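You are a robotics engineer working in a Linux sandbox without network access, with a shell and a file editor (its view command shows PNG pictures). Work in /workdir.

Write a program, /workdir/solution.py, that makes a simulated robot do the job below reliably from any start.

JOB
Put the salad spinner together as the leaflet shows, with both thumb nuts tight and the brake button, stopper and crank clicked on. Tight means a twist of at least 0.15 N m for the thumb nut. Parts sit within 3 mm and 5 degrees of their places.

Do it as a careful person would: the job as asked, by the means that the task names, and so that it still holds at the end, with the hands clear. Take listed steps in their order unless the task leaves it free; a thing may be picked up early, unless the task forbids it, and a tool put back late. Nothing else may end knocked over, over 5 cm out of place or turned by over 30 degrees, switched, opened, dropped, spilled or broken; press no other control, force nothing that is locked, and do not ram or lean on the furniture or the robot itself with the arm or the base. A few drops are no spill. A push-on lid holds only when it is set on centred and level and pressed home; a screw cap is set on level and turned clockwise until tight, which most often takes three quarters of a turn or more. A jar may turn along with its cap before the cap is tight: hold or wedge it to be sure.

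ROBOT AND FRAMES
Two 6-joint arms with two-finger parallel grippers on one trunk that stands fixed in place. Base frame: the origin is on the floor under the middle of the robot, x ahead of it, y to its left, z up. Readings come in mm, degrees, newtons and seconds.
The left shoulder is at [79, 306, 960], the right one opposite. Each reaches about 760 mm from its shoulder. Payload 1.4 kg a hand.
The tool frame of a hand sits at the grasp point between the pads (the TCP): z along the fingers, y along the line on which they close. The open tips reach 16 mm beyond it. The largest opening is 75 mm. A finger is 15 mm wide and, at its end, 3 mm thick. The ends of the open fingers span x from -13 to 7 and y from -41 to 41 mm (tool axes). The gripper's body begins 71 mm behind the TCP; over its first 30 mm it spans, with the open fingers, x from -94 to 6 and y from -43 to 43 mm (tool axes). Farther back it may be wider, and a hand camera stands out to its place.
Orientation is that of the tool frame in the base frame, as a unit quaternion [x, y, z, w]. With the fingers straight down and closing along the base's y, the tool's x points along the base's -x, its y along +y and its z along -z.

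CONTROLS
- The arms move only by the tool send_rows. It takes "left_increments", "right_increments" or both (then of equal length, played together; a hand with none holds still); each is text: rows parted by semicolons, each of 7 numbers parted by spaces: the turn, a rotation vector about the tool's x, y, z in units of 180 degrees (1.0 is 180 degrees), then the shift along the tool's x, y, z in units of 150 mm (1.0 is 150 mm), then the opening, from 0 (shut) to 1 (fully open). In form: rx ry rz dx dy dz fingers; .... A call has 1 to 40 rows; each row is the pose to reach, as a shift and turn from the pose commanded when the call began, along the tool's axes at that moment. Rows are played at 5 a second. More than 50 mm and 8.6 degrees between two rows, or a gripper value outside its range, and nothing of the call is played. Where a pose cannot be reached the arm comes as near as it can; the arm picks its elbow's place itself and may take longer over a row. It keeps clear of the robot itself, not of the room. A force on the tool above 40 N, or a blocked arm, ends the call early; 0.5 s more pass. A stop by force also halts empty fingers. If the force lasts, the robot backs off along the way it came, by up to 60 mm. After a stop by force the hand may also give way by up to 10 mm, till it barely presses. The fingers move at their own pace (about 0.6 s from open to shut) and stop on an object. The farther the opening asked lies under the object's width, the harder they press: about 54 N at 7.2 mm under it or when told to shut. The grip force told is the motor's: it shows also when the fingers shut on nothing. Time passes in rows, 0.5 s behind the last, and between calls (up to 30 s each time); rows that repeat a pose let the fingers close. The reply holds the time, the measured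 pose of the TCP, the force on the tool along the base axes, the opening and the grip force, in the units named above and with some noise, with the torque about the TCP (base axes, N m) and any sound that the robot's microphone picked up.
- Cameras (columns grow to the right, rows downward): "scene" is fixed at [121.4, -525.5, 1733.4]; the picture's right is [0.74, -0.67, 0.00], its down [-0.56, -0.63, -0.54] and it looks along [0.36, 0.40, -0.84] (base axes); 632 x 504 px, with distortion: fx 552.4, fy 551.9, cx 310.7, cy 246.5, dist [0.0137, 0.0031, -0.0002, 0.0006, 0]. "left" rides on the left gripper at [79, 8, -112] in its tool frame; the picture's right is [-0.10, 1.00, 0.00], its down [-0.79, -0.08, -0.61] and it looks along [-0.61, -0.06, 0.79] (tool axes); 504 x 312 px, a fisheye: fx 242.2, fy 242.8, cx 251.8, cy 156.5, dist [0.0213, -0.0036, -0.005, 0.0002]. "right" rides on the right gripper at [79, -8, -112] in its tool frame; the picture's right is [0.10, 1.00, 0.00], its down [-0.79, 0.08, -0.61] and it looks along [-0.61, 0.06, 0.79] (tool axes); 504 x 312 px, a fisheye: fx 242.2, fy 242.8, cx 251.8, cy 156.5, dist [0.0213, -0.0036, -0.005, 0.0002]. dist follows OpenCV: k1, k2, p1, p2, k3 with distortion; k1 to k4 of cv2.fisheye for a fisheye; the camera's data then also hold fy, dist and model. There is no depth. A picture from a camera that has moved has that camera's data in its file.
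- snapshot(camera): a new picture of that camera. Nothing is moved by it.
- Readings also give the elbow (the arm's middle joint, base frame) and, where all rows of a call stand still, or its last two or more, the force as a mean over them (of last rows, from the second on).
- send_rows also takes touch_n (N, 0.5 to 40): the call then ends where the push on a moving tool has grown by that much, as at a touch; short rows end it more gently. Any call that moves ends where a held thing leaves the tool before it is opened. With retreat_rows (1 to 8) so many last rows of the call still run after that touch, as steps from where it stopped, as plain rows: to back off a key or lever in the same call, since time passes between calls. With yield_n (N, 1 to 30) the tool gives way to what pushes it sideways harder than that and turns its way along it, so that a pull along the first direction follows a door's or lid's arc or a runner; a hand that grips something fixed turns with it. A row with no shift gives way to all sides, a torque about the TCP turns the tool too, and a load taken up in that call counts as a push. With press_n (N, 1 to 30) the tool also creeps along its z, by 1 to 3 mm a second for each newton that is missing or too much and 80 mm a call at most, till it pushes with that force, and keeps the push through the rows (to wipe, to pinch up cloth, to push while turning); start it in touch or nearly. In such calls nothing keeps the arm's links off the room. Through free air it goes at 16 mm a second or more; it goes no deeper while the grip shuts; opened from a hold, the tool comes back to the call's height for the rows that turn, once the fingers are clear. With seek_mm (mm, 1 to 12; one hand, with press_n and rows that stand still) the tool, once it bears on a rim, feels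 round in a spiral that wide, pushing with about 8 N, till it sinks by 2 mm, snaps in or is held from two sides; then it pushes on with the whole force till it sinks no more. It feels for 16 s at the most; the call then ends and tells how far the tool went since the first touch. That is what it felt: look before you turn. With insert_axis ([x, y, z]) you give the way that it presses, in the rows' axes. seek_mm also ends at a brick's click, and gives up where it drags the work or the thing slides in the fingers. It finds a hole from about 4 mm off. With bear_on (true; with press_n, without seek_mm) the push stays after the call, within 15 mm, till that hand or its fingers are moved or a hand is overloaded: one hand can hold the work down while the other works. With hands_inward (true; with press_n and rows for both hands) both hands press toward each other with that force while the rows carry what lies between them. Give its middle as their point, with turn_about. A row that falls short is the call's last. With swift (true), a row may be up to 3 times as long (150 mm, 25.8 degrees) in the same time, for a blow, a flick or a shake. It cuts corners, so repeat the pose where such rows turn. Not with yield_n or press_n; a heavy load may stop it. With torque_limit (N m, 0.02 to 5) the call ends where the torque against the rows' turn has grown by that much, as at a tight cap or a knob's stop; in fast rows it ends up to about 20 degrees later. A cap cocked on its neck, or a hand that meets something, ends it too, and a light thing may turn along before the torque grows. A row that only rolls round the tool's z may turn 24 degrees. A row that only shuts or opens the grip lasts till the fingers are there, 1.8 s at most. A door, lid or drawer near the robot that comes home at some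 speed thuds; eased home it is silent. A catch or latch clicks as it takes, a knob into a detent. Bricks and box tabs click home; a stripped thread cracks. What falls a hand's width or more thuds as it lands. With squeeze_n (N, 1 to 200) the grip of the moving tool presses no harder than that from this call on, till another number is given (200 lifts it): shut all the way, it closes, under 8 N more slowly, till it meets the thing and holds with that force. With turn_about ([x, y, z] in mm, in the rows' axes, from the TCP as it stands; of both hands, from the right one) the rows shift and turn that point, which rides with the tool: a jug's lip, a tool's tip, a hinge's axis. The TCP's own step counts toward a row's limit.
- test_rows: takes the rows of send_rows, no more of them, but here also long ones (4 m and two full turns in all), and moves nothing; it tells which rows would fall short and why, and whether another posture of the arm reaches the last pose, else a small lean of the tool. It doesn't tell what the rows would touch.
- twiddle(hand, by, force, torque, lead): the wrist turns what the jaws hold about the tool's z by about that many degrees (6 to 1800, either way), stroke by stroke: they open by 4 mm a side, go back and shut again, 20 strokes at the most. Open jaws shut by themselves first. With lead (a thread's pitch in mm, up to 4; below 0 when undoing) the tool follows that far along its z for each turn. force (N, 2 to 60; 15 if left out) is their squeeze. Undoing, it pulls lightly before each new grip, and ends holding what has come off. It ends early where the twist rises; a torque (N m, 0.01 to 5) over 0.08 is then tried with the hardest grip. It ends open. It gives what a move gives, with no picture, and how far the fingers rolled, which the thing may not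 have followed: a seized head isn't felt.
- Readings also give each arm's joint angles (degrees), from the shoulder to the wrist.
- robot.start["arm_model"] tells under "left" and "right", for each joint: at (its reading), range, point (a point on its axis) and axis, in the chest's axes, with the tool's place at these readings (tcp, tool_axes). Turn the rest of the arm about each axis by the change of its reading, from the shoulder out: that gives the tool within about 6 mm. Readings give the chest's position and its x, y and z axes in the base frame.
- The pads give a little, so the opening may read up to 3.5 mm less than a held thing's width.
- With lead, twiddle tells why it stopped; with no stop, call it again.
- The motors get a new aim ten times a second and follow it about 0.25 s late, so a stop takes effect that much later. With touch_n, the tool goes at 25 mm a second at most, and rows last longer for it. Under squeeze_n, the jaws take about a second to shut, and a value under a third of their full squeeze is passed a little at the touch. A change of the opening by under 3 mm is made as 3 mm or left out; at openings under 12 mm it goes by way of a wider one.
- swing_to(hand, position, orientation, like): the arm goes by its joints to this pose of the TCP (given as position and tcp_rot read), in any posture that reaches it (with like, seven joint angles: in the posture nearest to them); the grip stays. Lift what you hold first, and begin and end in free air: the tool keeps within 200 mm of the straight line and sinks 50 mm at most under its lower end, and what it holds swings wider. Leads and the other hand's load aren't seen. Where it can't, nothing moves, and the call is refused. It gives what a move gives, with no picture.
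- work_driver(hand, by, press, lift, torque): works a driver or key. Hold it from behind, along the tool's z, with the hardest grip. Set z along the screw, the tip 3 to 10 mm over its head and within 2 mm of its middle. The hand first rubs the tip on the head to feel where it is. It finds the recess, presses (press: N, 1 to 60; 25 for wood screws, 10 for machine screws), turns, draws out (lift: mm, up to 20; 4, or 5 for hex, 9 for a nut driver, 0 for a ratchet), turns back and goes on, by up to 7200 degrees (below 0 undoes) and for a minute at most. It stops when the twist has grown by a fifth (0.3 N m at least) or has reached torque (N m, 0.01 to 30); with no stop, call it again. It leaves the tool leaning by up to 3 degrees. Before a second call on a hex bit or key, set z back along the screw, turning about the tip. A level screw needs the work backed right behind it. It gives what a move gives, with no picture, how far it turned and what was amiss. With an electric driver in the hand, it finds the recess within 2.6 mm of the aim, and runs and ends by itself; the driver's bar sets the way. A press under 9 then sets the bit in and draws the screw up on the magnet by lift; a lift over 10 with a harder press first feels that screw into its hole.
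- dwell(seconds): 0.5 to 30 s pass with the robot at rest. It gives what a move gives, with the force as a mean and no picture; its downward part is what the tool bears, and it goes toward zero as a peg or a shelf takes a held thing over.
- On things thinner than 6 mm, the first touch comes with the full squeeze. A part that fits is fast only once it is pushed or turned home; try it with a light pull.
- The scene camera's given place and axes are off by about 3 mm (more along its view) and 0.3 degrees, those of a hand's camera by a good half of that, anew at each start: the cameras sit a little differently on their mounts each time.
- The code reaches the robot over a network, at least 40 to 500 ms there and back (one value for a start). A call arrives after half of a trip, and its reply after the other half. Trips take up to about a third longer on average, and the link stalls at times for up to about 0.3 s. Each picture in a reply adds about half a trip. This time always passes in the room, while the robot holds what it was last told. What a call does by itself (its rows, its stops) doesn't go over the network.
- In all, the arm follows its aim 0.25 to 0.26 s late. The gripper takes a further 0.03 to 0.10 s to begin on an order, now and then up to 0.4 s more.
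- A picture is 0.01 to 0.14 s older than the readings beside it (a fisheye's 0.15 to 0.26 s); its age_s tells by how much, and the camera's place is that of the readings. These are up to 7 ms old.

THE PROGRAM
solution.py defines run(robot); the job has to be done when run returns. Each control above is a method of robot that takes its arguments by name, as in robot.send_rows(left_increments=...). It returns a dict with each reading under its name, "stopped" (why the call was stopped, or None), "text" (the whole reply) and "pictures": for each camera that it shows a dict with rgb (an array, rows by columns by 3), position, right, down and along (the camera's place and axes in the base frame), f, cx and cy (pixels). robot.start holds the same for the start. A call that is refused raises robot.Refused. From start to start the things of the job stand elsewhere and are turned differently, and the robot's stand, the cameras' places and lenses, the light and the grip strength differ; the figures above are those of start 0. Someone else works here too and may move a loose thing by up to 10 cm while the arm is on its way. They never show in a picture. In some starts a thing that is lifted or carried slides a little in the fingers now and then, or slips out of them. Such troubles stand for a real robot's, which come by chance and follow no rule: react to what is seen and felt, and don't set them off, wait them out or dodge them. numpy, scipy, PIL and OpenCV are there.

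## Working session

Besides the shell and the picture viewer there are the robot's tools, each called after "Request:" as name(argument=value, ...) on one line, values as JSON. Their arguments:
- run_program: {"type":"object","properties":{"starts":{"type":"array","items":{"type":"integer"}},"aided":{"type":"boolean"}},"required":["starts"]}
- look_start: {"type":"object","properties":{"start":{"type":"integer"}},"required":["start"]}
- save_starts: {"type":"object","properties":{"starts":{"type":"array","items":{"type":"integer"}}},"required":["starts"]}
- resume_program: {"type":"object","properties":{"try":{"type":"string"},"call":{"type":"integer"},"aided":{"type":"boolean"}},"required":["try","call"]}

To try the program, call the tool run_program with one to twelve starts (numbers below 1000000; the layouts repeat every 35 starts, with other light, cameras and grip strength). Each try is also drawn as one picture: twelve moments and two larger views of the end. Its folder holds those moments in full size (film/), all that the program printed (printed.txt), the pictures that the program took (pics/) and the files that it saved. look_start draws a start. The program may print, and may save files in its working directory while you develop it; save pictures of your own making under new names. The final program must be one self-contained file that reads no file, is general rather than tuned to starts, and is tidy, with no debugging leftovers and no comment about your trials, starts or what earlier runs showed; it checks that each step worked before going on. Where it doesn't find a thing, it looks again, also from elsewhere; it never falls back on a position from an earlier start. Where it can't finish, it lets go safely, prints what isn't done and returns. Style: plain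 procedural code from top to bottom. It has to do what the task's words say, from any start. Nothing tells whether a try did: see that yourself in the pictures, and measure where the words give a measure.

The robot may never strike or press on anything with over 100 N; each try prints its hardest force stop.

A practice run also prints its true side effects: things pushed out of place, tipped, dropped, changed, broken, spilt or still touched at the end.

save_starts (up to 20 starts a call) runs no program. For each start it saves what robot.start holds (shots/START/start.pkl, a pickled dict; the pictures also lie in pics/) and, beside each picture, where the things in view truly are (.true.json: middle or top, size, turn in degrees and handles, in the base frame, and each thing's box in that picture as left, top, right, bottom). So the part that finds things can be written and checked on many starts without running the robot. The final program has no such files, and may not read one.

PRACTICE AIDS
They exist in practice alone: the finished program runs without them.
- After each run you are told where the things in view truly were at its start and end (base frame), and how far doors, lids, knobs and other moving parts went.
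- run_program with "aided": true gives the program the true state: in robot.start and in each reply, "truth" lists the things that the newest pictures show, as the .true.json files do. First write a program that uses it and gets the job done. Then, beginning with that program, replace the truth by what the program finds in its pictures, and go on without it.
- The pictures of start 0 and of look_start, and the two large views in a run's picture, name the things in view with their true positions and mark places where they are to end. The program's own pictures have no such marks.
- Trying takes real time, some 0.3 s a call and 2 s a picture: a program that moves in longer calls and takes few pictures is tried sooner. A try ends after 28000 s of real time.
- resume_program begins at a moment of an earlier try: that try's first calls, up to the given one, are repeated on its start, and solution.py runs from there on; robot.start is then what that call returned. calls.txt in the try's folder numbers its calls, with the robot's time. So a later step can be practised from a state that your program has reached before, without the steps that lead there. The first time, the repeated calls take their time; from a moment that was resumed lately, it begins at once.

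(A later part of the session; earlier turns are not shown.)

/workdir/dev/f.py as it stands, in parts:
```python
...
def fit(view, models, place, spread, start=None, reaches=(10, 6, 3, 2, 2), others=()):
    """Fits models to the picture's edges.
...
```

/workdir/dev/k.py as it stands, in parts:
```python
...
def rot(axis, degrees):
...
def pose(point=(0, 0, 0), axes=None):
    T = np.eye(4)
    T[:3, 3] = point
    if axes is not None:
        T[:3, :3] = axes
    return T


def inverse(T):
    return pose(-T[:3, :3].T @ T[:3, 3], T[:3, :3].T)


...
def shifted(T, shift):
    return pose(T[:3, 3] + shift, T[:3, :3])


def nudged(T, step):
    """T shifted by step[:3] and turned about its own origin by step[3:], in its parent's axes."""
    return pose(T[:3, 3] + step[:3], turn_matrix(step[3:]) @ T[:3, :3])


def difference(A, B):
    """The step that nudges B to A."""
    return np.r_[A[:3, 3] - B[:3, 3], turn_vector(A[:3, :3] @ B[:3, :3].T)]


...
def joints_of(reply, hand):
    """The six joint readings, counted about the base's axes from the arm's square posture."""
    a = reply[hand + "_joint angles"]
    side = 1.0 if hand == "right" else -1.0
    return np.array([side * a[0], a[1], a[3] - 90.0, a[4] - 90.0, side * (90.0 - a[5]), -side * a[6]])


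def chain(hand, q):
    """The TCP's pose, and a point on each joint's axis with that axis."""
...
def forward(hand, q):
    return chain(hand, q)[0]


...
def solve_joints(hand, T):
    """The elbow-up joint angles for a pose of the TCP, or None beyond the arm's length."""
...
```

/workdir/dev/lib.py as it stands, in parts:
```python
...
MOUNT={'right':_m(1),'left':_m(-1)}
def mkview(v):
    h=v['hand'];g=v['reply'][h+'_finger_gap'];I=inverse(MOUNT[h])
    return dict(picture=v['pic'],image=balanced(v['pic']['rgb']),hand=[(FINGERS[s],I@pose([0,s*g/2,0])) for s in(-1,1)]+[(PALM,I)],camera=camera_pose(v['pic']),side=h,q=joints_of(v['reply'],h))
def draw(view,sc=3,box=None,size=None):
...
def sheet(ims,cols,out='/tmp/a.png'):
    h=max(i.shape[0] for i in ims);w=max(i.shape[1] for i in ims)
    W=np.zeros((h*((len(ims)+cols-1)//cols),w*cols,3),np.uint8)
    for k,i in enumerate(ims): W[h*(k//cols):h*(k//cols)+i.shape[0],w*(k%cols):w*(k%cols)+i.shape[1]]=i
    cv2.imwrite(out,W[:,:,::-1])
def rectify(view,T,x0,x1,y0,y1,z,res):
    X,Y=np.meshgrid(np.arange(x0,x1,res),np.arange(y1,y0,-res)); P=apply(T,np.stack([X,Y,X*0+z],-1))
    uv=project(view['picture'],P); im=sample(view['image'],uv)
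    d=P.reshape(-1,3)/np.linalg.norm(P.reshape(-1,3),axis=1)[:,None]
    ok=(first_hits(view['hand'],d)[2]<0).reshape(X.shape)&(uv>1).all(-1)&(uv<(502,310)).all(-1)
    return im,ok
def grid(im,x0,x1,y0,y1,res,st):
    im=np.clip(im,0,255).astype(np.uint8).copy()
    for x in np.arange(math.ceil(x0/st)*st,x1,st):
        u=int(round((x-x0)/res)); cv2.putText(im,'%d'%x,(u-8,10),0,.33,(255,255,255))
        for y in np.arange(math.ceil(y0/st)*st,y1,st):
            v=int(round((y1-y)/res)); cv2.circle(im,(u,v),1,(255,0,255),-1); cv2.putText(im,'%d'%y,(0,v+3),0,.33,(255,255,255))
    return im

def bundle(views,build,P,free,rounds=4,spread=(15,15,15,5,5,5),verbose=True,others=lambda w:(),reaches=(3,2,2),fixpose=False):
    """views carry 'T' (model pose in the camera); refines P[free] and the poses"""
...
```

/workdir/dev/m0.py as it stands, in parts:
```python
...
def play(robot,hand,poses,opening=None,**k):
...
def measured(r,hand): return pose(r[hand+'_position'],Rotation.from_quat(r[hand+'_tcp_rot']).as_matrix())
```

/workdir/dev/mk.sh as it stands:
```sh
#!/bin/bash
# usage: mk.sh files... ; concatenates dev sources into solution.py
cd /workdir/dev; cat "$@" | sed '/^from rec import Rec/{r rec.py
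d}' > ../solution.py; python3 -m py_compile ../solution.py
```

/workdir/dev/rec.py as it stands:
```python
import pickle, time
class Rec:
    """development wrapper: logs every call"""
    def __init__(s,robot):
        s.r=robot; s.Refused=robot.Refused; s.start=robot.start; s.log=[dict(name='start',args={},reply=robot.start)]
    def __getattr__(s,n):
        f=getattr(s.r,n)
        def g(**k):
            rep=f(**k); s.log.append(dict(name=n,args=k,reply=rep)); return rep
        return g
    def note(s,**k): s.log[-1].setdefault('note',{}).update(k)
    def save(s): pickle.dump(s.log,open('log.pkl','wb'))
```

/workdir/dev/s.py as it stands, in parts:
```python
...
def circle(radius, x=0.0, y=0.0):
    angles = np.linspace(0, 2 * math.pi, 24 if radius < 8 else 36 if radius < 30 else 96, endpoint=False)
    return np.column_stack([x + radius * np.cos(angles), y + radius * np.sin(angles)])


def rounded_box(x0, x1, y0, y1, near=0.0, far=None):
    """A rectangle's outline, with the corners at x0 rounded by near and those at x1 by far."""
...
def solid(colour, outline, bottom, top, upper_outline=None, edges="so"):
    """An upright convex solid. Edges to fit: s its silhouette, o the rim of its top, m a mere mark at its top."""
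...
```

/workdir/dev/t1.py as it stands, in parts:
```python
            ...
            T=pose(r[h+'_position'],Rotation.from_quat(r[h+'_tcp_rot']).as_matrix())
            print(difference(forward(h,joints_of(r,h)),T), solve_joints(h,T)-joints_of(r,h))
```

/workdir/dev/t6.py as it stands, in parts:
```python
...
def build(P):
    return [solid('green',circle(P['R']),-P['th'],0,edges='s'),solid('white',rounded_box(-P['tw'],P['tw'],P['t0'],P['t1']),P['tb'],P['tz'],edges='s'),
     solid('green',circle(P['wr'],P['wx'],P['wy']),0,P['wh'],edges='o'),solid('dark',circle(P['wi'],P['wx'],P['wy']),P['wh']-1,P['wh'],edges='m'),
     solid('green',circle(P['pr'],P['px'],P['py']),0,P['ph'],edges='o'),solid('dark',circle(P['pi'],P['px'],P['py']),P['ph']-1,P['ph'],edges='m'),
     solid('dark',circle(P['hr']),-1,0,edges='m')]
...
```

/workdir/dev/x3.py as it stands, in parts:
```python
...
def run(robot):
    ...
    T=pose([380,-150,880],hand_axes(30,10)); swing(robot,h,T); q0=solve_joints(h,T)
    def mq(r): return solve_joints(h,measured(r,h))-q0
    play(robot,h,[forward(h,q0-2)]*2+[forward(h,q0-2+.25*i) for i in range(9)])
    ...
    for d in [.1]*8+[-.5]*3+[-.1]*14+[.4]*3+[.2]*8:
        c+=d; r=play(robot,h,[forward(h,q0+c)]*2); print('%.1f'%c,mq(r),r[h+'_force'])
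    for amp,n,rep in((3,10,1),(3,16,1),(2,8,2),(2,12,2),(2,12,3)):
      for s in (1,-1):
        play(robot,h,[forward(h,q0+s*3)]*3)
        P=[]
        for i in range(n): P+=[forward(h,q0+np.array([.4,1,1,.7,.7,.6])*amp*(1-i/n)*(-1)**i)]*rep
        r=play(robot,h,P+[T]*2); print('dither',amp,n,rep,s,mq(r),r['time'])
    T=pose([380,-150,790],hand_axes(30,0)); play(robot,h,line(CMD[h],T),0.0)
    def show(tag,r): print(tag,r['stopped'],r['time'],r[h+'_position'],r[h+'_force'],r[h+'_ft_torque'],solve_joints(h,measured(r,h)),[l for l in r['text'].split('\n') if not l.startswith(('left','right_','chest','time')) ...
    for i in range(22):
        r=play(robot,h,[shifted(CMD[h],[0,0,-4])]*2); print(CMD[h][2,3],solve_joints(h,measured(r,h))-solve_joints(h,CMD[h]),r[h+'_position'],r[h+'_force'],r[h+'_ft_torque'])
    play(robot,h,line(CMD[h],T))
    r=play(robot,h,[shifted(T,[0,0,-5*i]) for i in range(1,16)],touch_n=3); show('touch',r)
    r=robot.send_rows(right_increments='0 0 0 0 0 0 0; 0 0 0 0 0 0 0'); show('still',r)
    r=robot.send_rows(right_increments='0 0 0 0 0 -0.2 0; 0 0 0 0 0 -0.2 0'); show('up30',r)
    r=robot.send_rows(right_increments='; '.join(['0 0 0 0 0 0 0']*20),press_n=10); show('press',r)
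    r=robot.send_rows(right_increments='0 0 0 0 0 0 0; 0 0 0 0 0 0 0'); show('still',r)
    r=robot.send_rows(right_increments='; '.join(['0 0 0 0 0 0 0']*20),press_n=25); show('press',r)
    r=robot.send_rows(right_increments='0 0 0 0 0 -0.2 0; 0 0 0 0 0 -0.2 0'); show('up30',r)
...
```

Request:
run_program(starts=[17])

```text
start 17: the program crashed; ended at 40 s after 40 calls; force stops 0; side effects: none; picture: runs/006_start17/film.png
truly, at the start (base frame, mm): spinner bowl middle [371.0, -36.0, 790.0], turned -17.0 degrees; spinner basket middle [446.0, 345.0, 792.0], turned -90.0 degrees; spinner lid middle [464.0, -277.0, 758.0], turned -88.0 degrees; yellow pinion middle [320.0, 380.0, 755.0], turned -90.0 degrees; blue idler gear middle [320.0, 310.0, 755.0], turned -90.0 degrees; white drive gear middle [320.0, 225.0, 766.0], turned -90.0 degrees; gear cover middle [446.0, 203.0, 753.0], turned -90.0 degrees; brake spring middle [278.0, -183.0, 753.0], turned -123.0 degrees; thumb nut middle [453.0, -423.0, 758.0], turned -88.0 degrees; thumb nut middle [395.0, -425.0, 758.0], turned -88.0 degrees; crank wheel middle [526.0, -421.0, 761.0], turned -88.0 degrees; brake button middle [338.0, -332.0, 754.0], turned -88.0 degrees; rinse stopper middle [340.0, -389.0, 754.0], turned -88.0 degrees; second spinner tray middle [438.0, -324.0, 747.0], turned -88.0 degrees; first spinner tray middle [400.0, 285.0, 748.0], turned -90.0 degrees
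truly, at the end (base frame, mm): spinner bowl middle [371.0, -36.0, 790.0], turned -17.0 degrees; spinner basket middle [446.0, 345.0, 792.0], turned -90.0 degrees; spinner lid middle [464.0, -277.0, 758.0], turned -88.0 degrees; yellow pinion middle [320.0, 380.0, 755.0], turned -90.0 degrees; blue idler gear middle [320.0, 310.0, 755.0], turned -90.0 degrees; white drive gear middle [320.0, 225.0, 766.0], turned -90.0 degrees; gear cover middle [446.0, 203.0, 753.0], turned -90.0 degrees; brake spring middle [278.0, -183.0, 753.0], turned -123.0 degrees; thumb nut middle [453.0, -423.0, 758.0], turned -88.0 degrees; thumb nut middle [395.0, -425.0, 758.0], turned -88.0 degrees; crank wheel middle [526.0, -421.0, 761.0], turned -88.0 degrees; brake button middle [338.0, -332.0, 754.0], turned -88.0 degrees; rinse stopper middle [340.0, -389.0, 754.0], turned -88.0 degrees; second spinner tray middle [438.0, -324.0, 747.0], turned -88.0 degrees; first spinner tray middle [400.0, 285.0, 748.0], turned -90.0 degrees; salad spinner leaflet middle [716.0, -17.0, 873.0], turned -99.0 degrees
0.1]
-0.2 [ 0.03 -0.19  0.31  0.23  0.13  0.21] [-1.3, -0.5, -0.3]
-0.7 [-0.35 -0.26  0.22 -0.04 -0.05  0.02] [-0.7, -0.6, -0.8]
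-0.8 [-0.38 -0.2   0.07 -0.25 -0.36 -0.26] [-0.9, -0.7, 0.8]
-0.9 [-0.48 -0.17 -0.27 -0.17 -0.39 -0.27] [-1.4, 0.0, -1.7]
-1.0 [-0.9  -0.14 -0.4  -0.41 -0.42 -0.32] [0.6, 0.7, -0.5]
-1.1 [-0.89 -0.15 -0.43 -0.46 -0.56 -0.43] [-0.5, 0.2, -0.9]
-1.2 [-0.91 -0.19 -0.62 -0.47 -0.61 -0.52] [0.2, 0.9, -1.2]
-1.3 [-0.9  -0.23 -0.59 -0.51 -0.89 -0.86] [0.8, 0.1, -1.1]
-1.4 [-1.04 -0.32 -0.51 -0.98 -0.84 -0.84] [0.1, 0.6, -0.6]
-1.5 [-1.28 -0.18 -0.9  -0.73 -0.83 -0.97] [-0.4, -0.2, -0.6]
-1.6 [-1.29 -0.17 -0.95 -0.89 -0.98 -0.94] [1.2, 1.0, -0.8]
-1.7 [-1.33 -0.39 -0.8  -1.15 -1.19 -1.32] [0.9, -1.2, -1.7]
-1.8 [-1.39 -0.26 -1.35 -0.95 -1.23 -1.37] [0.7, -0.2, -0.8]
-1.9 [-1.4  -0.43 -1.26 -1.09 -1.4  -1.46] [-0.1, -0.1, -1.0]
-2.0 [-1.69 -0.48 -1.32 -1.1  -1.29 -1.65] [-0.2, 0.4, -2.2]
-2.1 [-1.64 -0.79 -1.38 -1.39 -1.54 -1.67] [1.4, 0.5, -1.1]
-1.7 [-1.59 -0.78 -1.38 -1.42 -1.42 -1.59] [-0.5, -0.2, -0.7]
-1.3 [-1.36 -0.71 -1.44 -1.31 -1.43 -1.6 ] [1.0, 0.2, -0.3]
-0.9 [-1.05 -0.68 -1.49 -1.19 -1.44 -1.54] [-0.1, -0.3, 0.0]
-0.7 [-1.07 -0.78 -1.37 -1.14 -1.15 -1.22] [0.9, -1.2, -0.2]
-0.5 [-0.93 -0.72 -0.94 -0.86 -0.87 -0.92] [-0.3, 0.1, 0.2]
-0.3 [-0.69 -0.84 -0.81 -0.85 -0.9  -0.94] [0.2, -0.6, -0.2]
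-0.1 [-0.45 -0.72 -0.68 -0.79 -0.73 -0.72] [0.4, -0.8, 1.0]
0.1 [-0.33 -0.72 -0.5  -0.67 -0.43 -0.54] [0.8, -0.2, 1.4]
0.3 [-0.26 -0.64 -0.18 -0.53 -0.18 -0.15] [0.2, 0.2, 0.6]
0.5 [-0.04 -0.47 -0.16  0.06  0.07  0.05] [-0.5, -0.1, 1.0]
0.7 [ 0.38 -0.51  0.4   0.01  0.01  0.12] [-0.1, -0.2, 0.9]
Traceback (most recent call last):
  File "solution.py", line 186, in run
    r=play(robot,h,P+[T]*2); print('dither',amp,n,rep,s,mq(r),r['time'])
  File "solution.py", line 143, in play
    r=robot.send_rows(**{hand+'_increments':rows_text(hand,part,[OPEN[hand]]*len(part))},**k)
  File "solution.py", line 168, in g
    rep=f(**k); s.log.append(dict(name=n,args=k,reply=rep)); return rep
Refused: row 2 steps farther than a row can; nothing moved
```

```bash
cd /workdir; cat $(ls -d runs/* | tail -1)/printed.txt
```

```text
0.1 [-0.24 -0.61 -0.45 -0.57 -0.64 -0.71] [0.6, -0.3, 1.2]
0.2 [-0.25 -0.57 -0.14 -0.49 -0.41 -0.39] [0.2, -1.3, 1.7]
0.3 [-0.17 -0.62 -0.04 -0.54 -0.41 -0.33] [0.5, 0.4, -0.1]
0.4 [-0.17 -0.55 -0.1  -0.25 -0.1  -0.02] [-0.7, -1.6, -0.1]
0.5 [-0.05 -0.59  0.2  -0.27 -0.06  0.07] [0.0, -0.8, 0.6]
0.6 [ 0.04 -0.3   0.22 -0.03  0.03 -0.02] [-0.7, 0.1, 0.5]
0.7 [ 0.17 -0.29  0.24  0.04  0.17  0.2 ] [0.0, -0.7, 1.1]
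0.8 [ 0.46 -0.17  0.28  0.32  0.23  0.25] [-0.9, -0.7, 0.5]
0.3 [ 0.23 -0.13  0.24  0.35  0.14  0.26] [-0.4, 0.0, 0.1]
-0.2 [ 0.03 -0.19  0.31  0.23  0.13  0.21] [-1.3, -0.5, -0.3]
-0.7 [-0.35 -0.26  0.22 -0.04 -0.05  0.02] [-0.7, -0.6, -0.8]
-0.8 [-0.38 -0.2   0.07 -0.25 -0.36 -0.26] [-0.9, -0.7, 0.8]
-0.9 [-0.48 -0.17 -0.27 -0.17 -0.39 -0.27] [-1.4, 0.0, -1.7]
-1.0 [-0.9  -0.14 -0.4  -0.41 -0.42 -0.32] [0.6, 0.7, -0.5]
-1.1 [-0.89 -0.15 -0.43 -0.46 -0.56 -0.43] [-0.5, 0.2, -0.9]
-1.2 [-0.91 -0.19 -0.62 -0.47 -0.61 -0.52] [0.2, 0.9, -1.2]
-1.3 [-0.9  -0.23 -0.59 -0.51 -0.89 -0.86] [0.8, 0.1, -1.1]
-1.4 [-1.04 -0.32 -0.51 -0.98 -0.84 -0.84] [0.1, 0.6, -0.6]
-1.5 [-1.28 -0.18 -0.9  -0.73 -0.83 -0.97] [-0.4, -0.2, -0.6]
-1.6 [-1.29 -0.17 -0.95 -0.89 -0.98 -0.94] [1.2, 1.0, -0.8]
-1.7 [-1.33 -0.39 -0.8  -1.15 -1.19 -1.32] [0.9, -1.2, -1.7]
-1.8 [-1.39 -0.26 -1.35 -0.95 -1.23 -1.37] [0.7, -0.2, -0.8]
-1.9 [-1.4  -0.43 -1.26 -1.09 -1.4  -1.46] [-0.1, -0.1, -1.0]
-2.0 [-1.69 -0.48 -1.32 -1.1  -1.29 -1.65] [-0.2, 0.4, -2.2]
-2.1 [-1.64 -0.79 -1.38 -1.39 -1.54 -1.67] [1.4, 0.5, -1.1]
-1.7 [-1.59 -0.78 -1.38 -1.42 -1.42 -1.59] [-0.5, -0.2, -0.7]
-1.3 [-1.36 -0.71 -1.44 -1.31 -1.43 -1.6 ] [1.0, 0.2, -0.3]
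-0.9 [-1.05 -0.68 -1.49 -1.19 -1.44 -1.54] [-0.1, -0.3, 0.0]
-0.7 [-1.07 -0.78 -1.37 -1.14 -1.15 -1.22] [0.9, -1.2, -0.2]
-0.5 [-0.93 -0.72 -0.94 -0.86 -0.87 -0.92] [-0.3, 0.1, 0.2]
-0.3 [-0.69 -0.84 -0.81 -0.85 -0.9  -0.94] [0.2, -0.6, -0.2]
-0.1 [-0.45 -0.72 -0.68 -0.79 -0.73 -0.72] [0.4, -0.8, 1.0]
0.1 [-0.33 -0.72 -0.5  -0.67 -0.43 -0.54] [0.8, -0.2, 1.4]
0.3 [-0.26 -0.64 -0.18 -0.53 -0.18 -0.15] [0.2, 0.2, 0.6]
0.5 [-0.04 -0.47 -0.16  0.06  0.07  0.05] [-0.5, -0.1, 1.0]
0.7 [ 0.38 -0.51  0.4   0.01  0.01  0.12] [-0.1, -0.2, 0.9]
Traceback (most recent call last):
  File "solution.py", line 186, in run
    r=play(robot,h,P+[T]*2); print('dither',amp,n,rep,s,mq(r),r['time'])
  File "solution.py", line 143, in play
    r=robot.send_rows(**{hand+'_increments':rows_text(hand,part,[OPEN[hand]]*len(part))},**k)
  File "solution.py", line 168, in g
    rep=f(**k); s.log.append(dict(name=n,args=k,reply=rep)); return rep
Refused: row 2 steps farther than a row can; nothing moved
```

```bash
cd /workdir; python3 - <<'E'
s=open('dev/x3.py').read()
a=s.index('    def mq(r)'); b=s.index("    T=pose([380,-150,790]")
s=s[:a]+'''    def mq(r): return joints_of(r,h)-q0
    rng=np.random.default_rng(0)
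    for amp,n,rep in((2.5,10,1),(2.5,20,1),(2,10,2),(1.6,16,2),(4,12,1)):
      E=[]
      for s in range(4):
        play(robot,h,[forward(h,q0+rng.uniform(-1.5,1.5,6))]*3)
        P=[]
        for i in range(n): P+=[forward(h,q0+np.array([.4,1,-1,.5,.5,.4])*amp*(1-i/n)*(-1)**i*(.5 if i==0 else 1))]*rep
        r=play(robot,h,P+[T]*2); print('dither',amp,n,rep,mq(r),r[h+'_position']-T[:3,3],r['time'])
    for n in (2,4,8):
      for s in range(4):
        play(robot,h,[shifted(T,[0,0,15])]*1+[shifted(T,[0,0,30])]*3)
        r=play(robot,h,[shifted(T,[0,0,30-30*(i+1)/n]) for i in range(n)]+[T]); print('stroke',n,mq(r),r[h+'_position']-T[:3,3],r['time'])
'''+s[b:].replace("solve_joints(h,measured(r,h))","joints_of(r,h)").replace('range(22)','range(14)').replace('[0,0,-4]','[0,0,-6]')
open('dev/x3.py','w').write(s)
E
dev/mk.sh k.py m0.py x3.py
```

```text
(no output)
```

Request:
run_program(starts=[17], aided=true)

```text
start 17: the program ran to its end; ended at 205 s after 91 calls; force stops 0; side effects: spinner bowl is still touched; spinner bowl does not stay where it was left; picture: runs/007_start17/film.png
truly, at the start (base frame, mm): spinner bowl middle [371.0, -36.0, 790.0], turned -17.0 degrees; spinner basket middle [446.0, 345.0, 792.0], turned -90.0 degrees; spinner lid middle [464.0, -277.0, 758.0], turned -88.0 degrees; yellow pinion middle [320.0, 380.0, 755.0], turned -90.0 degrees; blue idler gear middle [320.0, 310.0, 755.0], turned -90.0 degrees; white drive gear middle [320.0, 225.0, 766.0], turned -90.0 degrees; gear cover middle [446.0, 203.0, 753.0], turned -90.0 degrees; brake spring middle [278.0, -183.0, 753.0], turned -123.0 degrees; thumb nut middle [453.0, -423.0, 758.0], turned -88.0 degrees; thumb nut middle [395.0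, -425.0, 758.0], turned -88.0 degrees; crank wheel middle [526.0, -421.0, 761.0], turned -88.0 degrees; brake button middle [338.0, -332.0, 754.0], turned -88.0 degrees; rinse stopper middle [340.0, -389.0, 754.0], turned -88.0 degrees; second spinner tray middle [438.0, -324.0, 747.0], turned -88.0 degrees; first spinner tray middle [400.0, 285.0, 748.0], turned -90.0 degrees
truly, at the end (base frame, mm): spinner bowl middle [368.0, -37.0, 794.0], turned -13.0 degrees; spinner basket middle [446.0, 345.0, 792.0], turned -90.0 degrees; spinner lid middle [464.0, -277.0, 758.0], turned -88.0 degrees; yellow pinion middle [320.0, 380.0, 755.0], turned -90.0 degrees; blue idler gear middle [320.0, 310.0, 755.0], turned -90.0 degrees; white drive gear middle [320.0, 225.0, 766.0], turned -90.0 degrees; gear cover middle [446.0, 203.0, 753.0], turned -90.0 degrees; brake spring middle [278.0, -183.0, 753.0], turned -123.0 degrees; thumb nut middle [453.0, -423.0, 758.0], turned -88.0 degrees; thumb nut middle [395.0, -425.0, 758.0], turned -88.0 degrees; crank wheel middle [526.0, -421.0, 761.0], turned -88.0 degrees; brake button middle [338.0, -332.0, 754.0], turned -88.0 degrees; rinse stopper middle [340.0, -389.0, 754.0], turned -88.0 degrees; second spinner tray middle [438.0, -324.0, 747.0], turned -88.0 degrees; first spinner tray middle [400.0, 285.0, 748.0], turned -90.0 degrees; salad spinner leaflet middle [716.0, -17.0, 873.0], turned -99.0 degrees
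 [380.9, -149.1, 773.5] [-2.9, -6.3, 30.8] [1.27, 0.01, 0.11]
712.0 [-0.66 -7.44 -2.36 10.9   1.9   1.06] [379.6, -149.6, 770.1] [-4.3, -7.1, 31.2] [1.41, -0.14, 0.11]
706.0 [-0.66 -8.18 -2.6  11.98  2.    1.16] [379.7, -149.5, 769.7] [-4.8, -7.8, 34.3] [1.55, -0.29, 0.11]
STOP stopped in row 6 (right hand): the force on the tool changed by as much as was asked; the commanded pose now lies on the row's line, as far along as the tool got
touch stopped in row 6 (right hand): the force on the tool changed by as much as was asked; the commanded pose now lies on the row's line, as far along as the tool got 174.7 [382.1, -149.2, 777.3] [1.0, 0.0, 1.6] [0.04, 0.08, -0.02] [ 25.4  40.5   7.7 -48.2   0.6   4.7] ["right joints allow a turn about the tool's z of: [120.0, -110.0]", "stopped in row 6 (right hand): the force on the tool changed by as much as was asked; the commanded pose now lies on the row's line, as far along as the tool got"]
still None 175.6 [381.9, -149.0, 777.4] [2.2, 1.0, 1.4] [0.04, 0.06, -0.03] [ 25.5  40.5   7.8 -48.2   0.5   4.6] ["right joints allow a turn about the tool's z of: [120.0, -110.0]"]
up30 None 176.6 [376.1, -151.6, 798.1] [0.8, 0.2, -1.7] [0.0, -0.02, -0.02] [ 25.5  37.9   7.1 -43.9   0.5   4.7] ["right joints allow a turn about the tool's z of: [120.0, -110.0]"]
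press None 181.2 [382.3, -148.3, 776.6] [-0.9, -1.6, 12.0] [0.39, 0.2, 0.01] [ 25.5  40.2   8.5 -49.4   0.5   4.6] ["right joints allow a turn about the tool's z of: [120.0, -110.0]"]
still None 182.1 [382.3, -148.3, 776.6] [-1.0, -1.9, 10.9] [0.4, 0.16, 0.01] [ 25.5  40.2   8.5 -49.4   0.5   4.6] ["right joints allow a turn about the tool's z of: [120.0, -110.0]"]
press None 186.7 [379.3, -158.1, 771.6] [-1.3, -8.1, 24.6] [1.3, 0.36, 0.09] [ 24.3  41.4   8.2 -48.1   1.    6.2] ["right joints allow a turn about the tool's z of: [120.0, -110.0]"]
up30 None 187.7 [379.1, -158.3, 772.6] [1.5, -3.8, 13.1] [0.68, 0.26, 0.05] [ 24.3  41.2   8.2 -47.9   1.    6.1] ["right joints allow a turn about the tool's z of: [120.0, -110.0]"]
seek None 204.4 [379.7, -158.9, 770.1] [-3.0, -2.6, 10.3] [0.42, -0.01, 0.1] [ 23.5  41.4   8.4 -48.5   2.6   7.7] ["right joints allow a turn about the tool's z of: [130.0, -110.0]", 'the right tool went since the first touch: [0.5, -0.9, -2.3]']
up30 None 205.4 [382.6, -154.5, 774.1] [0.3, 0.6, 0.2] [-0.03, -0.03, 0.02] [ 23.7  41.3   7.4 -47.9   3.    7.1] ["right joints allow a turn about the tool's z of: [130.0, -110.0]"]
every row is in reach
```

```bash
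cd /workdir; head -48 $(ls -d runs/* | tail -1)/printed.txt
```

```text
dither 2.5 10 1 [ 0.19 -0.19  0.28 -0.42  0.09  0.08] [-0.4  1.3 -0.2] 5.1
dither 2.5 10 1 [-0.01  0.11  0.08  0.18  0.19 -0.32] [-1.4  0.3 -0.6] 9.2
dither 2.5 10 1 [ 0.19  0.01  0.08 -0.02  0.19 -0.22] [-0.9  1.3 -0.5] 13.4
dither 2.5 10 1 [-0.11  0.01  0.38 -0.22  0.29 -0.12] [-0.9 -0.3 -1.5] 17.5
dither 2.5 20 1 [-0.01  0.01  0.18  0.38  0.29 -0.02] [-2.4 -0.4 -0.4] 23.6
dither 2.5 20 1 [-0.01  0.01  0.28 -0.02  0.19 -0.02] [-1.2 -0.3 -1.2] 29.8
dither 2.5 20 1 [-0.01  0.01  0.28 -0.12  0.19 -0.02] [-1.3  0.1 -1.3] 35.9
dither 2.5 20 1 [-0.01  0.01  0.18  0.08  0.09 -0.02] [-1.4 -0.2 -0.9] 42.1
dither 2 10 2 [-0.01  0.21 -0.02 -0.02 -0.01 -0.32] [-0.2  0.2 -0.8] 48.2
dither 2 10 2 [ 0.09  0.01  0.18  0.08 -0.01 -0.12] [-1.4 -0.1 -0.7] 54.3
dither 2 10 2 [ 0.09  0.41 -0.02  0.18 -0.01 -0.02] [-1.2 -0.3 -2.4] 60.5
dither 2 10 2 [ 0.09  0.41  0.08 -0.12 -0.01  0.08] [-0.7  0.1 -2.5] 66.6
dither 1.6 16 2 [-0.01  0.31  0.18 -0.12 -0.01  0.08] [-0.8 -0.6 -2.2] 75.2
dither 1.6 16 2 [-0.01  0.11  0.28 -0.02 -0.01  0.08] [-1.3 -0.6 -2. ] 83.7
dither 1.6 16 2 [-0.11  0.21  0.28  0.18 -0.11  0.08] [-2.1 -2.3 -2.4] 92.2
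dither 1.6 16 2 [-0.01  0.11  0.28  0.08  0.09 -0.02] [-2.2 -0.7 -2.2] 100.8
dither 4 12 1 [-0.11  0.21 -0.12  0.18 -0.01 -0.02] [-0.1 -0.9 -1.1] 105.3
dither 4 12 1 [-0.01  0.11  0.18 -0.02 -0.01  0.18] [-0.7 -1.  -1.5] 109.8
dither 4 12 1 [-0.01  0.01  0.08 -0.12 -0.01 -0.32] [-0.1  0.4 -0.2] 114.4
dither 4 12 1 [ 0.09 -0.09  0.38 -0.12  0.09 -0.32] [-2.1  0.4 -1.1] 118.9
stroke 2 [-0.01 -0.39 -0.62  1.08  0.09 -0.32] [-0.8 -0.1  4.7] 121.5
stroke 2 [-0.01 -0.39 -0.72  1.18  0.09 -0.32] [-0.8  0.1  5.2] 124.0
stroke 2 [ 0.09 -0.39 -0.72  1.18  0.09 -0.32] [-0.9  0.8  5.3] 126.5
stroke 2 [ 0.09 -0.39 -0.72  1.18  0.09 -0.32] [-0.2  0.9  5.7] 129.1
stroke 4 [-0.01 -0.39 -1.12  1.18  0.09 -0.32] [1.5 1.2 6.8] 132.0
stroke 4 [-0.11 -0.39 -0.72  0.98  0.09 -0.32] [0.9 0.5 5.5] 135.0
stroke 4 [-0.01 -0.39 -0.92  1.08  0.09 -0.32] [0.9 0.9 6.4] 137.9
stroke 4 [-0.01 -0.39 -1.22  1.18  0.09 -0.32] [1.9 1.1 7.5] 140.8
stroke 8 [-0.01 -0.49 -0.52  0.98  0.09 -0.32] [-0.2 -0.1  5.1] 144.6
stroke 8 [-0.01 -0.49 -0.82  0.98  0.09 -0.32] [0.6 0.7 6.2] 148.3
stroke 8 [-0.01 -0.49 -0.72  0.88  0.09 -0.32] [0.7 0.9 5.9] 152.1
stroke 8 [-0.11 -0.49 -1.12  0.98  0.09 -0.32] [2.4 0.9 7.3] 155.8
784.0 [-0.16 -1.24  0.8   0.24  0.7  -0.04] [377.4, -150.2, 788.8] [-0.9, -1.0, 0.6] [0.01, 0.01, 0.04]
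778.0 [-0.16 -1.48  0.49  0.19  0.7  -0.04] [379.9, -149.2, 785.1] [-0.9, -1.1, 0.7] [0.0, 0.0, 0.0]
772.0 [-0.16 -1.33  0.2   0.23  0.7  -0.04] [381.3, -148.3, 779.4] [0.3, 0.0, -0.3] [0.02, 0.04, 0.01]
766.0 [-0.16 -1.71 -0.06  0.76  0.7  -0.04] [382.0, -147.9, 776.7] [-0.2, -0.4, 5.4] [0.15, 0.11, -0.01]
760.0 [-0.16 -2.5  -0.28  1.78  0.7  -0.04] [381.9, -147.9, 776.5] [-0.6, -0.6, 7.0] [0.17, 0.16, 0.0]
754.0 [-0.16 -3.31 -0.47  2.78  0.7  -0.04] [381.9, -147.9, 776.3] [-1.3, -1.7, 10.0] [0.31, 0.18, -0.01]
748.0 [-0.16 -4.03 -0.64  3.67  0.7  -0.04] [381.9, -147.9, 776.0] [-2.0, -2.2, 12.9] [0.43, 0.19, 0.0]
742.0 [-0.26 -4.78 -0.77  4.75  0.7   0.16] [381.2, -148.7, 775.4] [-2.2, -3.0, 16.9] [0.61, 0.25, 0.02]
736.0 [-0.46 -5.24 -1.07  6.31  0.8   0.46] [380.4, -150.6, 774.6] [-1.2, -5.2, 19.4] [0.85, 0.28, 0.03]
730.0 [-0.46 -5.82 -1.64  7.65  1.    0.66] [380.7, -150.4, 774.3] [-3.0, -4.9, 23.0] [0.99, 0.13, 0.08]
724.0 [-0.56 -6.61 -1.77  8.68  1.2   0.86] [380.8, -150.0, 773.8] [-2.9, -5.3, 27.6] [1.18, 0.13, 0.07]
718.0 [-0.56 -7.22 -2.28  9.9   1.6   0.96] [380.9, -149.1, 773.5] [-2.9, -6.3, 30.8] [1.27, 0.01, 0.11]
712.0 [-0.66 -7.44 -2.36 10.9   1.9   1.06] [379.6, -149.6, 770.1] [-4.3, -7.1, 31.2] [1.41, -0.14, 0.11]
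706.0 [-0.66 -8.18 -2.6  11.98  2.    1.16] [379.7, -149.5, 769.7] [-4.8, -7.8, 34.3] [1.55, -0.29, 0.11]
STOP stopped in row 6 (right hand): the force on the tool changed by as much as was asked; the commanded pose now lies on the row's line, as far along as the tool got
touch stopped in row 6 (right hand): the force on the tool changed by as much as was asked; the commanded pose now lies on the row's line, as far along as the tool got 174.7 [382.1, -149.2, 777.3] [1.0, 0.0, 1.6] [0.04, 0.08, -0.02] [ 25.4  40.5   7.7 -48.2   0.6   4.7] ["right joints allow a turn about the tool's z of: [120.0, -110.0]", "stopped in row 6 (right hand): the force on the tool changed by as much as was asked; the commanded pose now lies on the row's line, as far along as the tool got"]
```

```bash
cd /workdir
cat >> dev/lib.py <<'E'
from scipy.optimize import least_squares
def grav(h,q):
    T,pts,sp=chain(h,q); return np.array([0,np.hypot(*(pts[3]-pts[1])[:2])*.014+np.hypot(*(pts[2]-pts[1])[:2])*.018,0,0,0,0])
def calcam(h,x,q): return forward(h,q+x[:6]+x[12]*(grav(h,q)-[0,9,0,0,0,0]))@nudged(np.eye(4),x[6:12])@MOUNT[h]
def calib(h,W,TW,sig=(.5,.5,.3,.3)):
    Q=[solve_joints(h,w['camera']@inverse(MOUNT[h])) for w in W]; S=np.r_[[3]*6,[1.5]*3,[.2]*3,.1,sig]
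    def res(x,raw=False):
        TL=nudged(TW,np.r_[x[13:16],0,0,x[16]]); out=[]
        for w,q in zip(W,Q):
            d=difference(inverse(w['T'])@inverse(calcam(h,x,q))@TL,np.eye(4))
            out.append(d if raw else np.linalg.solve(np.linalg.cholesky(w['cov']+np.diag([.6,.5,.3,.1,.1,.1])**2),d))
        return np.array(out) if raw else np.r_[np.concatenate(out),x/S]
    x=least_squares(res,np.zeros(17),x_scale=S,loss='soft_l1').x; print('cal',x,'rms',res(x,True).std(0)); return x
def mosaic(W,TW,x0,x1,y0,y1,z,res,st=10,gain=1):
    A=[rectify(w,inverse(w['true'])@TW,x0,x1,y0,y1,z,res) for w in W]
    im=np.nanmedian(np.array([np.where(o[...,None],i,np.nan) for i,o in A]),0)
    im=grid(np.nan_to_num(im)*gain,x0,x1,y0,y1,res,st); cv2.putText(im,'z%g'%z,(im.shape[1]-40,im.shape[0]-5),0,.4,(255,255,0)); return im
import warnings; warnings.simplefilter('ignore')
E
cat > dev/t8.py <<'E'
from lib import *
V=pickle.load(open('dev/v17.pkl','rb'))
cal={'right':calib('right',pickle.load(open('dev/lidviews.pkl','rb')),pose([470.5,-277,755],rot('z',-88)))}
W=[dict(mkview(v),tag=v['tag']) for v in V if v['tag']!='finger']
# left: three gears and the basket rim as one rigid target
M=[solid('yellow',circle(12.8,-95,-80),10,20,edges='s'),solid('blue',circle(10.6,-25,-80),10,20,edges='s'),solid('white',circle(22.8,60,-80),10,20,edges='s'),solid('white',circle(4.5,60,-80),20,42,edges=''),
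   solid('lime',rounded_box(29,135,21,71,6,20),4,22,edges='s'),solid('basket',circle(55,-60,46),4,75,circle(72,-60,46),edges='')]
TW=pose([400,285,740],rot('z',-90)); x=np.zeros(17); x[13:]=0
for it in range(3):
  G=[]
  for w in W:
    if w['side']!='left': continue
    q=solve_joints('left',w['camera']@inverse(MOUNT['left']))
    T0=inverse(calcam('left',x,q))@TW
    d,cov,ql=fit(w,[M],lambda x:[T0@nudged(np.eye(4),x)],[10,10,10,3,3,3],reaches=(14,10,6,3,2,2) if it==0 else (4,3,2,2))
    w['T']=T0@nudged(np.eye(4),d); w['cov']=cov
    if ql[0][0]>.55 and ql[0][1]>60: G.append(w)
  print(len(G)); x=calib('left',G,TW)
cal['left']=x
for w in W: w['true']=calcam(w['side'],cal[w['side']],solve_joints(w['side'],w['camera']@inverse(MOUNT[w['side']])))
pickle.dump(W,open('dev/allviews.pkl','wb'))
L=[w for w in W if w['side']=='left']; B=[w for w in W if w['tag']=='bowl']
TB=pose([371+6*math.sin(math.radians(17)),-36+6*math.cos(math.radians(17)),740],rot('z',-17)); TC=pose([446,203,744],rot('z',-90)); TK=pose([446,345,744],rot('z',-90))
Cv=[w for w in L if w['tag'] in('cover','basket','tray')]
sheet([mosaic(Cv,TC,-65,65,-65,65,z,.27) for z in (3,18)]+[mosaic(Cv,TK,-80,80,-80,80,z,.333) for z in (72,)]+[mosaic(B,TB,-100,100,-105,95,z,.417,20) for z in (4,90,101)],3)
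E
python3 dev/t8.py
```

```text
cal [ 0.1  -0.84  1.34 -1.64 -0.8  -3.54 -0.56  0.67 -0.42 -0.07  0.03  0.    0.06  0.37  0.12 -0.09 -0.59] rms [0.8  0.43 0.3  0.18 0.17 0.53]
38
cal [  0.97   0.48   0.11   2.02  -1.35   3.13  -3.34   1.94   2.19  -0.35  -0.12  -0.03  -0.02 -10.46  -0.12   0.16   0.74] rms [2.49 1.36 3.71 1.18 1.13 0.57]
4
cal [ 1.68  1.38 -0.63  1.55 -1.83  2.02 -7.41  0.74  2.69 -0.24  0.07 -0.02  0.02 -0.15 -0.03  0.01  0.07] rms [0.72 0.77 0.59 0.77 0.32 0.36]
40
cal [  0.99   0.79   0.3    1.95  -1.4    3.26  -3.73   1.7    2.15  -0.38  -0.21  -0.02   0.07 -10.76  -0.12   0.2    0.86] rms [2.85 1.16 3.69 1.03 0.98 0.43]
```

View /tmp/a.png

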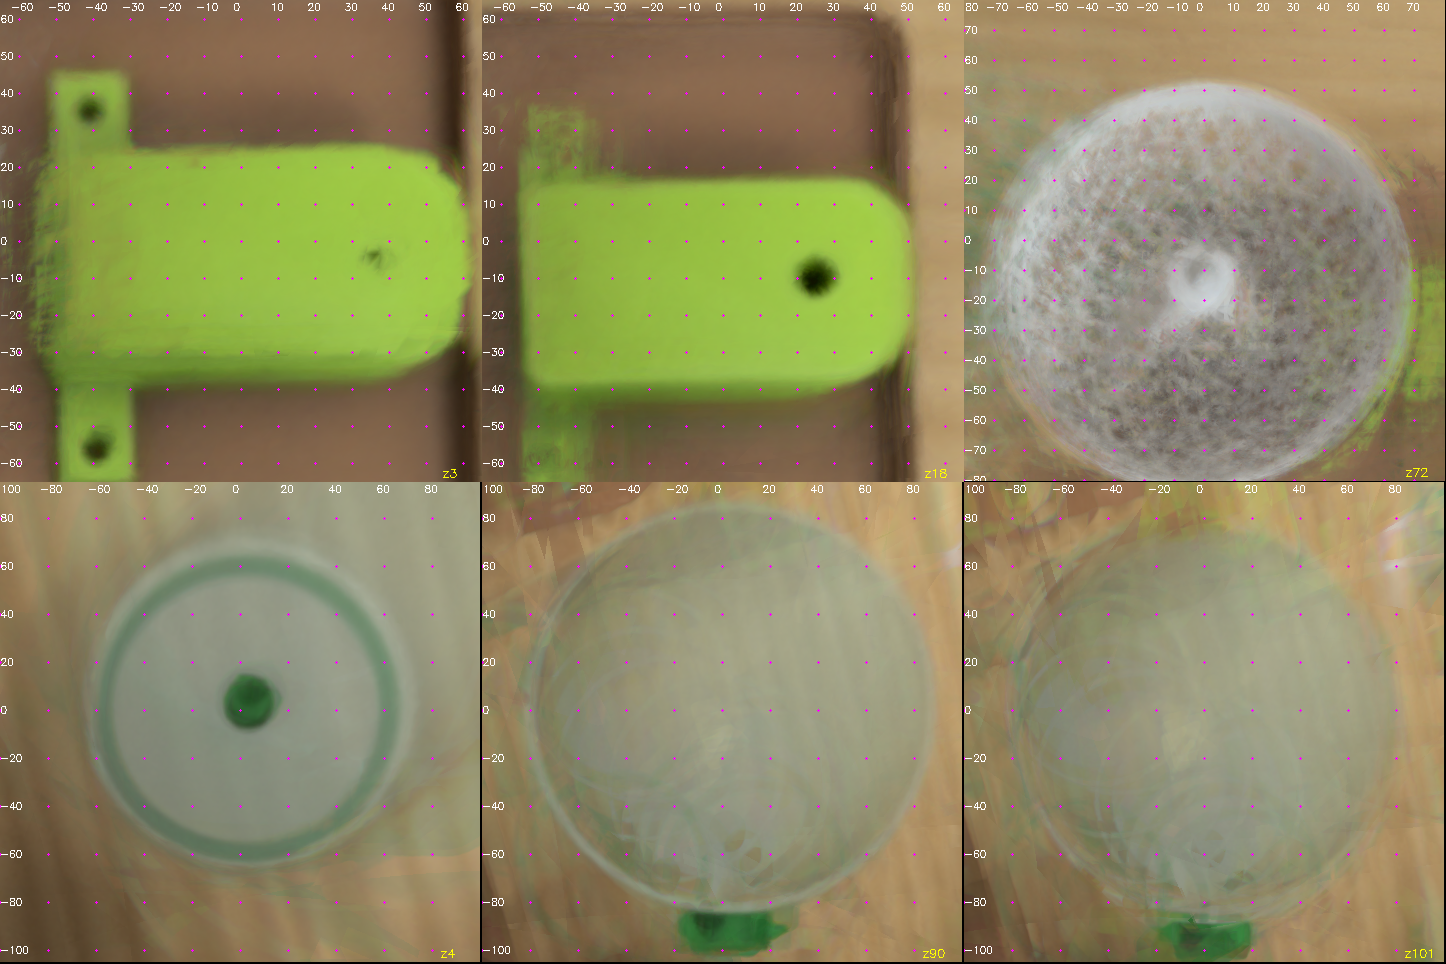

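```bash
cd /workdir; cat > dev/t9.py <<'E'
from lib import *
W=pickle.load(open('dev/allviews.pkl','rb'))
L=[w for w in W if w['side']=='left']
def cover(P):
    return [solid('lime',rounded_box(P['x0'],P['x1'],-P['w'],P['w'],P['rn'],P['rf']),P['b'],P['h'],edges='s'),
      solid('lime',rounded_box(-12-P['ew'],-12+P['ew'],-P['el'],P['el']),P['b'],P['eh'],edges='s'),
      solid('dark',circle(P['hr'],54,0),P['h']-1,P['h'],edges='m')]+[solid('dark',circle(P['er'],-12,s*P['ey']),P['eh']-1,P['eh'],edges='m') for s in(-1,1)]
P=dict(x0=-25,x1=81,w=28,rn=5,rf=22,b=0,h=18,ew=10.5,el=56,eh=3,hr=5.2,er=3.6,ey=46)
TC=pose([446,203+28,744],rot('z',-90)); K=[solid('basket',circle(55),0,72,circle(72),edges='')]; TK=pose([446,345,744],rot('z',-90))
G=[]
for w in L:
    T0=inverse(w['camera'])@TC; w['oth']=[(K,inverse(w['camera'])@TK)]
    d,cov,ql=fit(w,[cover(P)],lambda x:[T0@nudged(np.eye(4),x)],[15,15,10,3,3,5],reaches=(24,18,14,10,6,3,2,2),others=w['oth']); w['T']=T0@nudged(np.eye(4),d)
    if ql[0][0]>.6 and ql[0][1]>55: G.append(w)
print(len(G))
bundle(G,cover,P,[k for k in P if k not in('ey','h')],8,others=lambda w:w['oth'])
x=calib('left',G,TC,(5,5,.3,2))
for w in L: w['true']=calcam('left',x,solve_joints('left',w['camera']@inverse(MOUNT['left'])))
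pickle.dump(W,open('dev/allviews.pkl','wb'))
off=np.r_[x[13:15],0]
def small(name,build,P,free,p,side,yaw=-90,n=14,maxd=300):
    U=[]
    for w in W:
        if w['side']!=side: continue
        T0=inverse(w['true'])@pose(p,rot('z',yaw))
        if np.linalg.norm(T0[:3,3])>maxd: continue
        d,cov,ql=fit(w,[build(P)],lambda x:[T0@nudged(np.eye(4),x)],[4,4,.5,.1,.1,.1],reaches=(8,6,3,2)); w['T']=T0@nudged(np.eye(4),d)
        if ql[0][0]>.5 and ql[0][1]>n: U.append((w,(w['true']@w['T'])[:3,3]))
    p=np.median([u[1] for u in U],0)*[1,1,0]+[0,0,p[2]]; U=[u[0] for u in U]
    print(name,len(U),p,end=' ')
    for it in range(6):
        for w in U: w['T']=inverse(w['true'])@pose(p,rot('z',yaw))
        bundle(U,build,P,free,1,spread=(.8,.8,.4,.1,.1,.1),verbose=it==5)
        p=np.median([(w['true']@w['T'])[:3,3] for w in U],0)*[1,1,0]+[0,0,p[2]]
    U.sort(key=lambda w:np.linalg.norm(w['T'][:3,3])); return [draw(w,size=180) for w in (U[0],U[len(U)//3])]
I=[]
def gear(c): return lambda P:[solid(c,circle(P['r']),P['b'],P['h'],edges='so')]+([solid('dark',circle(P['hr']),P['h']-1,P['h'],edges='m')] if c!='white' else [solid(c,circle(P['hr']),P['h'],P['sh'],edges='s')])
I+=small('yellow',gear('yellow'),dict(r=12.5,b=0,h=10,hr=4),['r','b','h','hr'],off+[320,380,750],'left')
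I+=small('blue',gear('blue'),dict(r=10.5,b=0,h=10,hr=3),['r','b','h','hr'],off+[320,310,750],'left')
I+=small('white',gear('white'),dict(r=22.5,b=0,h=10,hr=4.5,sh=32),['r','b','h','sh'],off+[320,225,750],'left')
I+=small('button',lambda P:[solid('red',circle(P['r']),P['b'],P['h'],edges='s')],dict(r=14,b=0,h=21),['r','b','h'],[338,-332,744],'right')
I+=small('stopper',lambda P:[solid('orange',circle(P['r']),P['b'],P['h'],edges='s')],dict(r=11,b=6,h=20),['r','b','h'],[340,-389,744],'right')
I+=small('nut',lambda P:[solid('black',circle(P['r']),P['m'],P['h'],edges='s'),solid('black',circle(P['r2']),P['b'],P['m'],edges='s')],dict(r=12.5,b=0,h=28,m=17,r2=7),['r','b','h','m','r2'],[453,-423,744],'right')
I+=small('crank',lambda P:[solid('white',circle(P['r']),P['b'],P['h'],edges='s'),solid('lime',circle(P['kr'],P['kx'],P['ky']),P['kb'],P['kh'],edges='s')],dict(r=26,b=0,h=10,kr=6.5,kx=18,ky=6,kb=11,kh=35),['r','b','h','kr','kx','ky','kb','kh'],[526,-421,744],'right',-88)
I+=[draw(w,size=180) for w in G[:2]]
sheet(I,8)
E
python3 dev/t9.py
```

```text
27
median 0.14 share 0.93 {'x0': '-25.77+-0.06', 'x1': '79.72+-0.09', 'w': '27.75+-0.04', 'rn': '5.72+-0.18', 'rf': '17.34+-0.21', 'b': '1.31+-0.12', 'ew': '9.88+-0.04', 'el': '55.98+-0.06', 'eh': '5.29+-0.09', 'hr': '4.86+-0.03', 'er': '3.29+-0.02'}
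cal [ 0.94 -0.26  1.11  1.25 -1.2   2.88 -3.71  2.04  0.92 -0.05 -0.05 -0.03  0.   -9.52 -0.08  0.06  0.56] rms [1.35 1.4  1.23 0.52 0.52 0.33]
yellow 23 [308.52 380.19 750.  ] median 0.26 share 0.85 {'r': '12.27+-0.03', 'b': '0.95+-0.29', 'h': '10.18+-0.26', 'hr': '4.06+-0.03'}
blue 32 [309.43 309.85 750.  ] median 0.229 share 0.88 {'r': '10.10+-0.02', 'b': '0.25+-0.24', 'h': '10.07+-0.21', 'hr': '2.85+-0.02'}
white 23 [310.38 224.48 750.  ] median 0.296 share 0.79 {'r': '22.47+-0.04', 'b': '0.85+-0.30', 'h': '10.14+-0.24', 'sh': '31.65+-0.22'}
button 33 [ 337.71 -330.82  744.  ] median 0.186 share 0.79 {'r': '14.00+-0.03', 'b': '0.63+-0.23', 'h': '20.84+-0.18'}
stopper 22 [ 339.09 -387.78  744.  ] median 0.267 share 0.89 {'r': '10.65+-0.04', 'b': '7.03+-0.22', 'h': '19.49+-0.20'}
nut 25 [ 452.58 -423.02  744.  ] median 0.207 share 0.82 {'r': '12.10+-0.03', 'b': '1.49+-0.24', 'h': '27.88+-0.18', 'm': '17.67+-0.21', 'r2': '7.03+-0.09'}
crank 12 [ 526.2  -420.41  744.  ] median 0.211 share 0.77 {'r': '26.22+-0.08', 'b': '0.13+-0.30', 'h': '11.08+-0.29', 'kr': '6.77+-0.09', 'kx': '18.05+-0.10', 'ky': '2.51+-0.39', 'kb': '13.78+-0.45', 'kh': '35.12+-0.61'}
```

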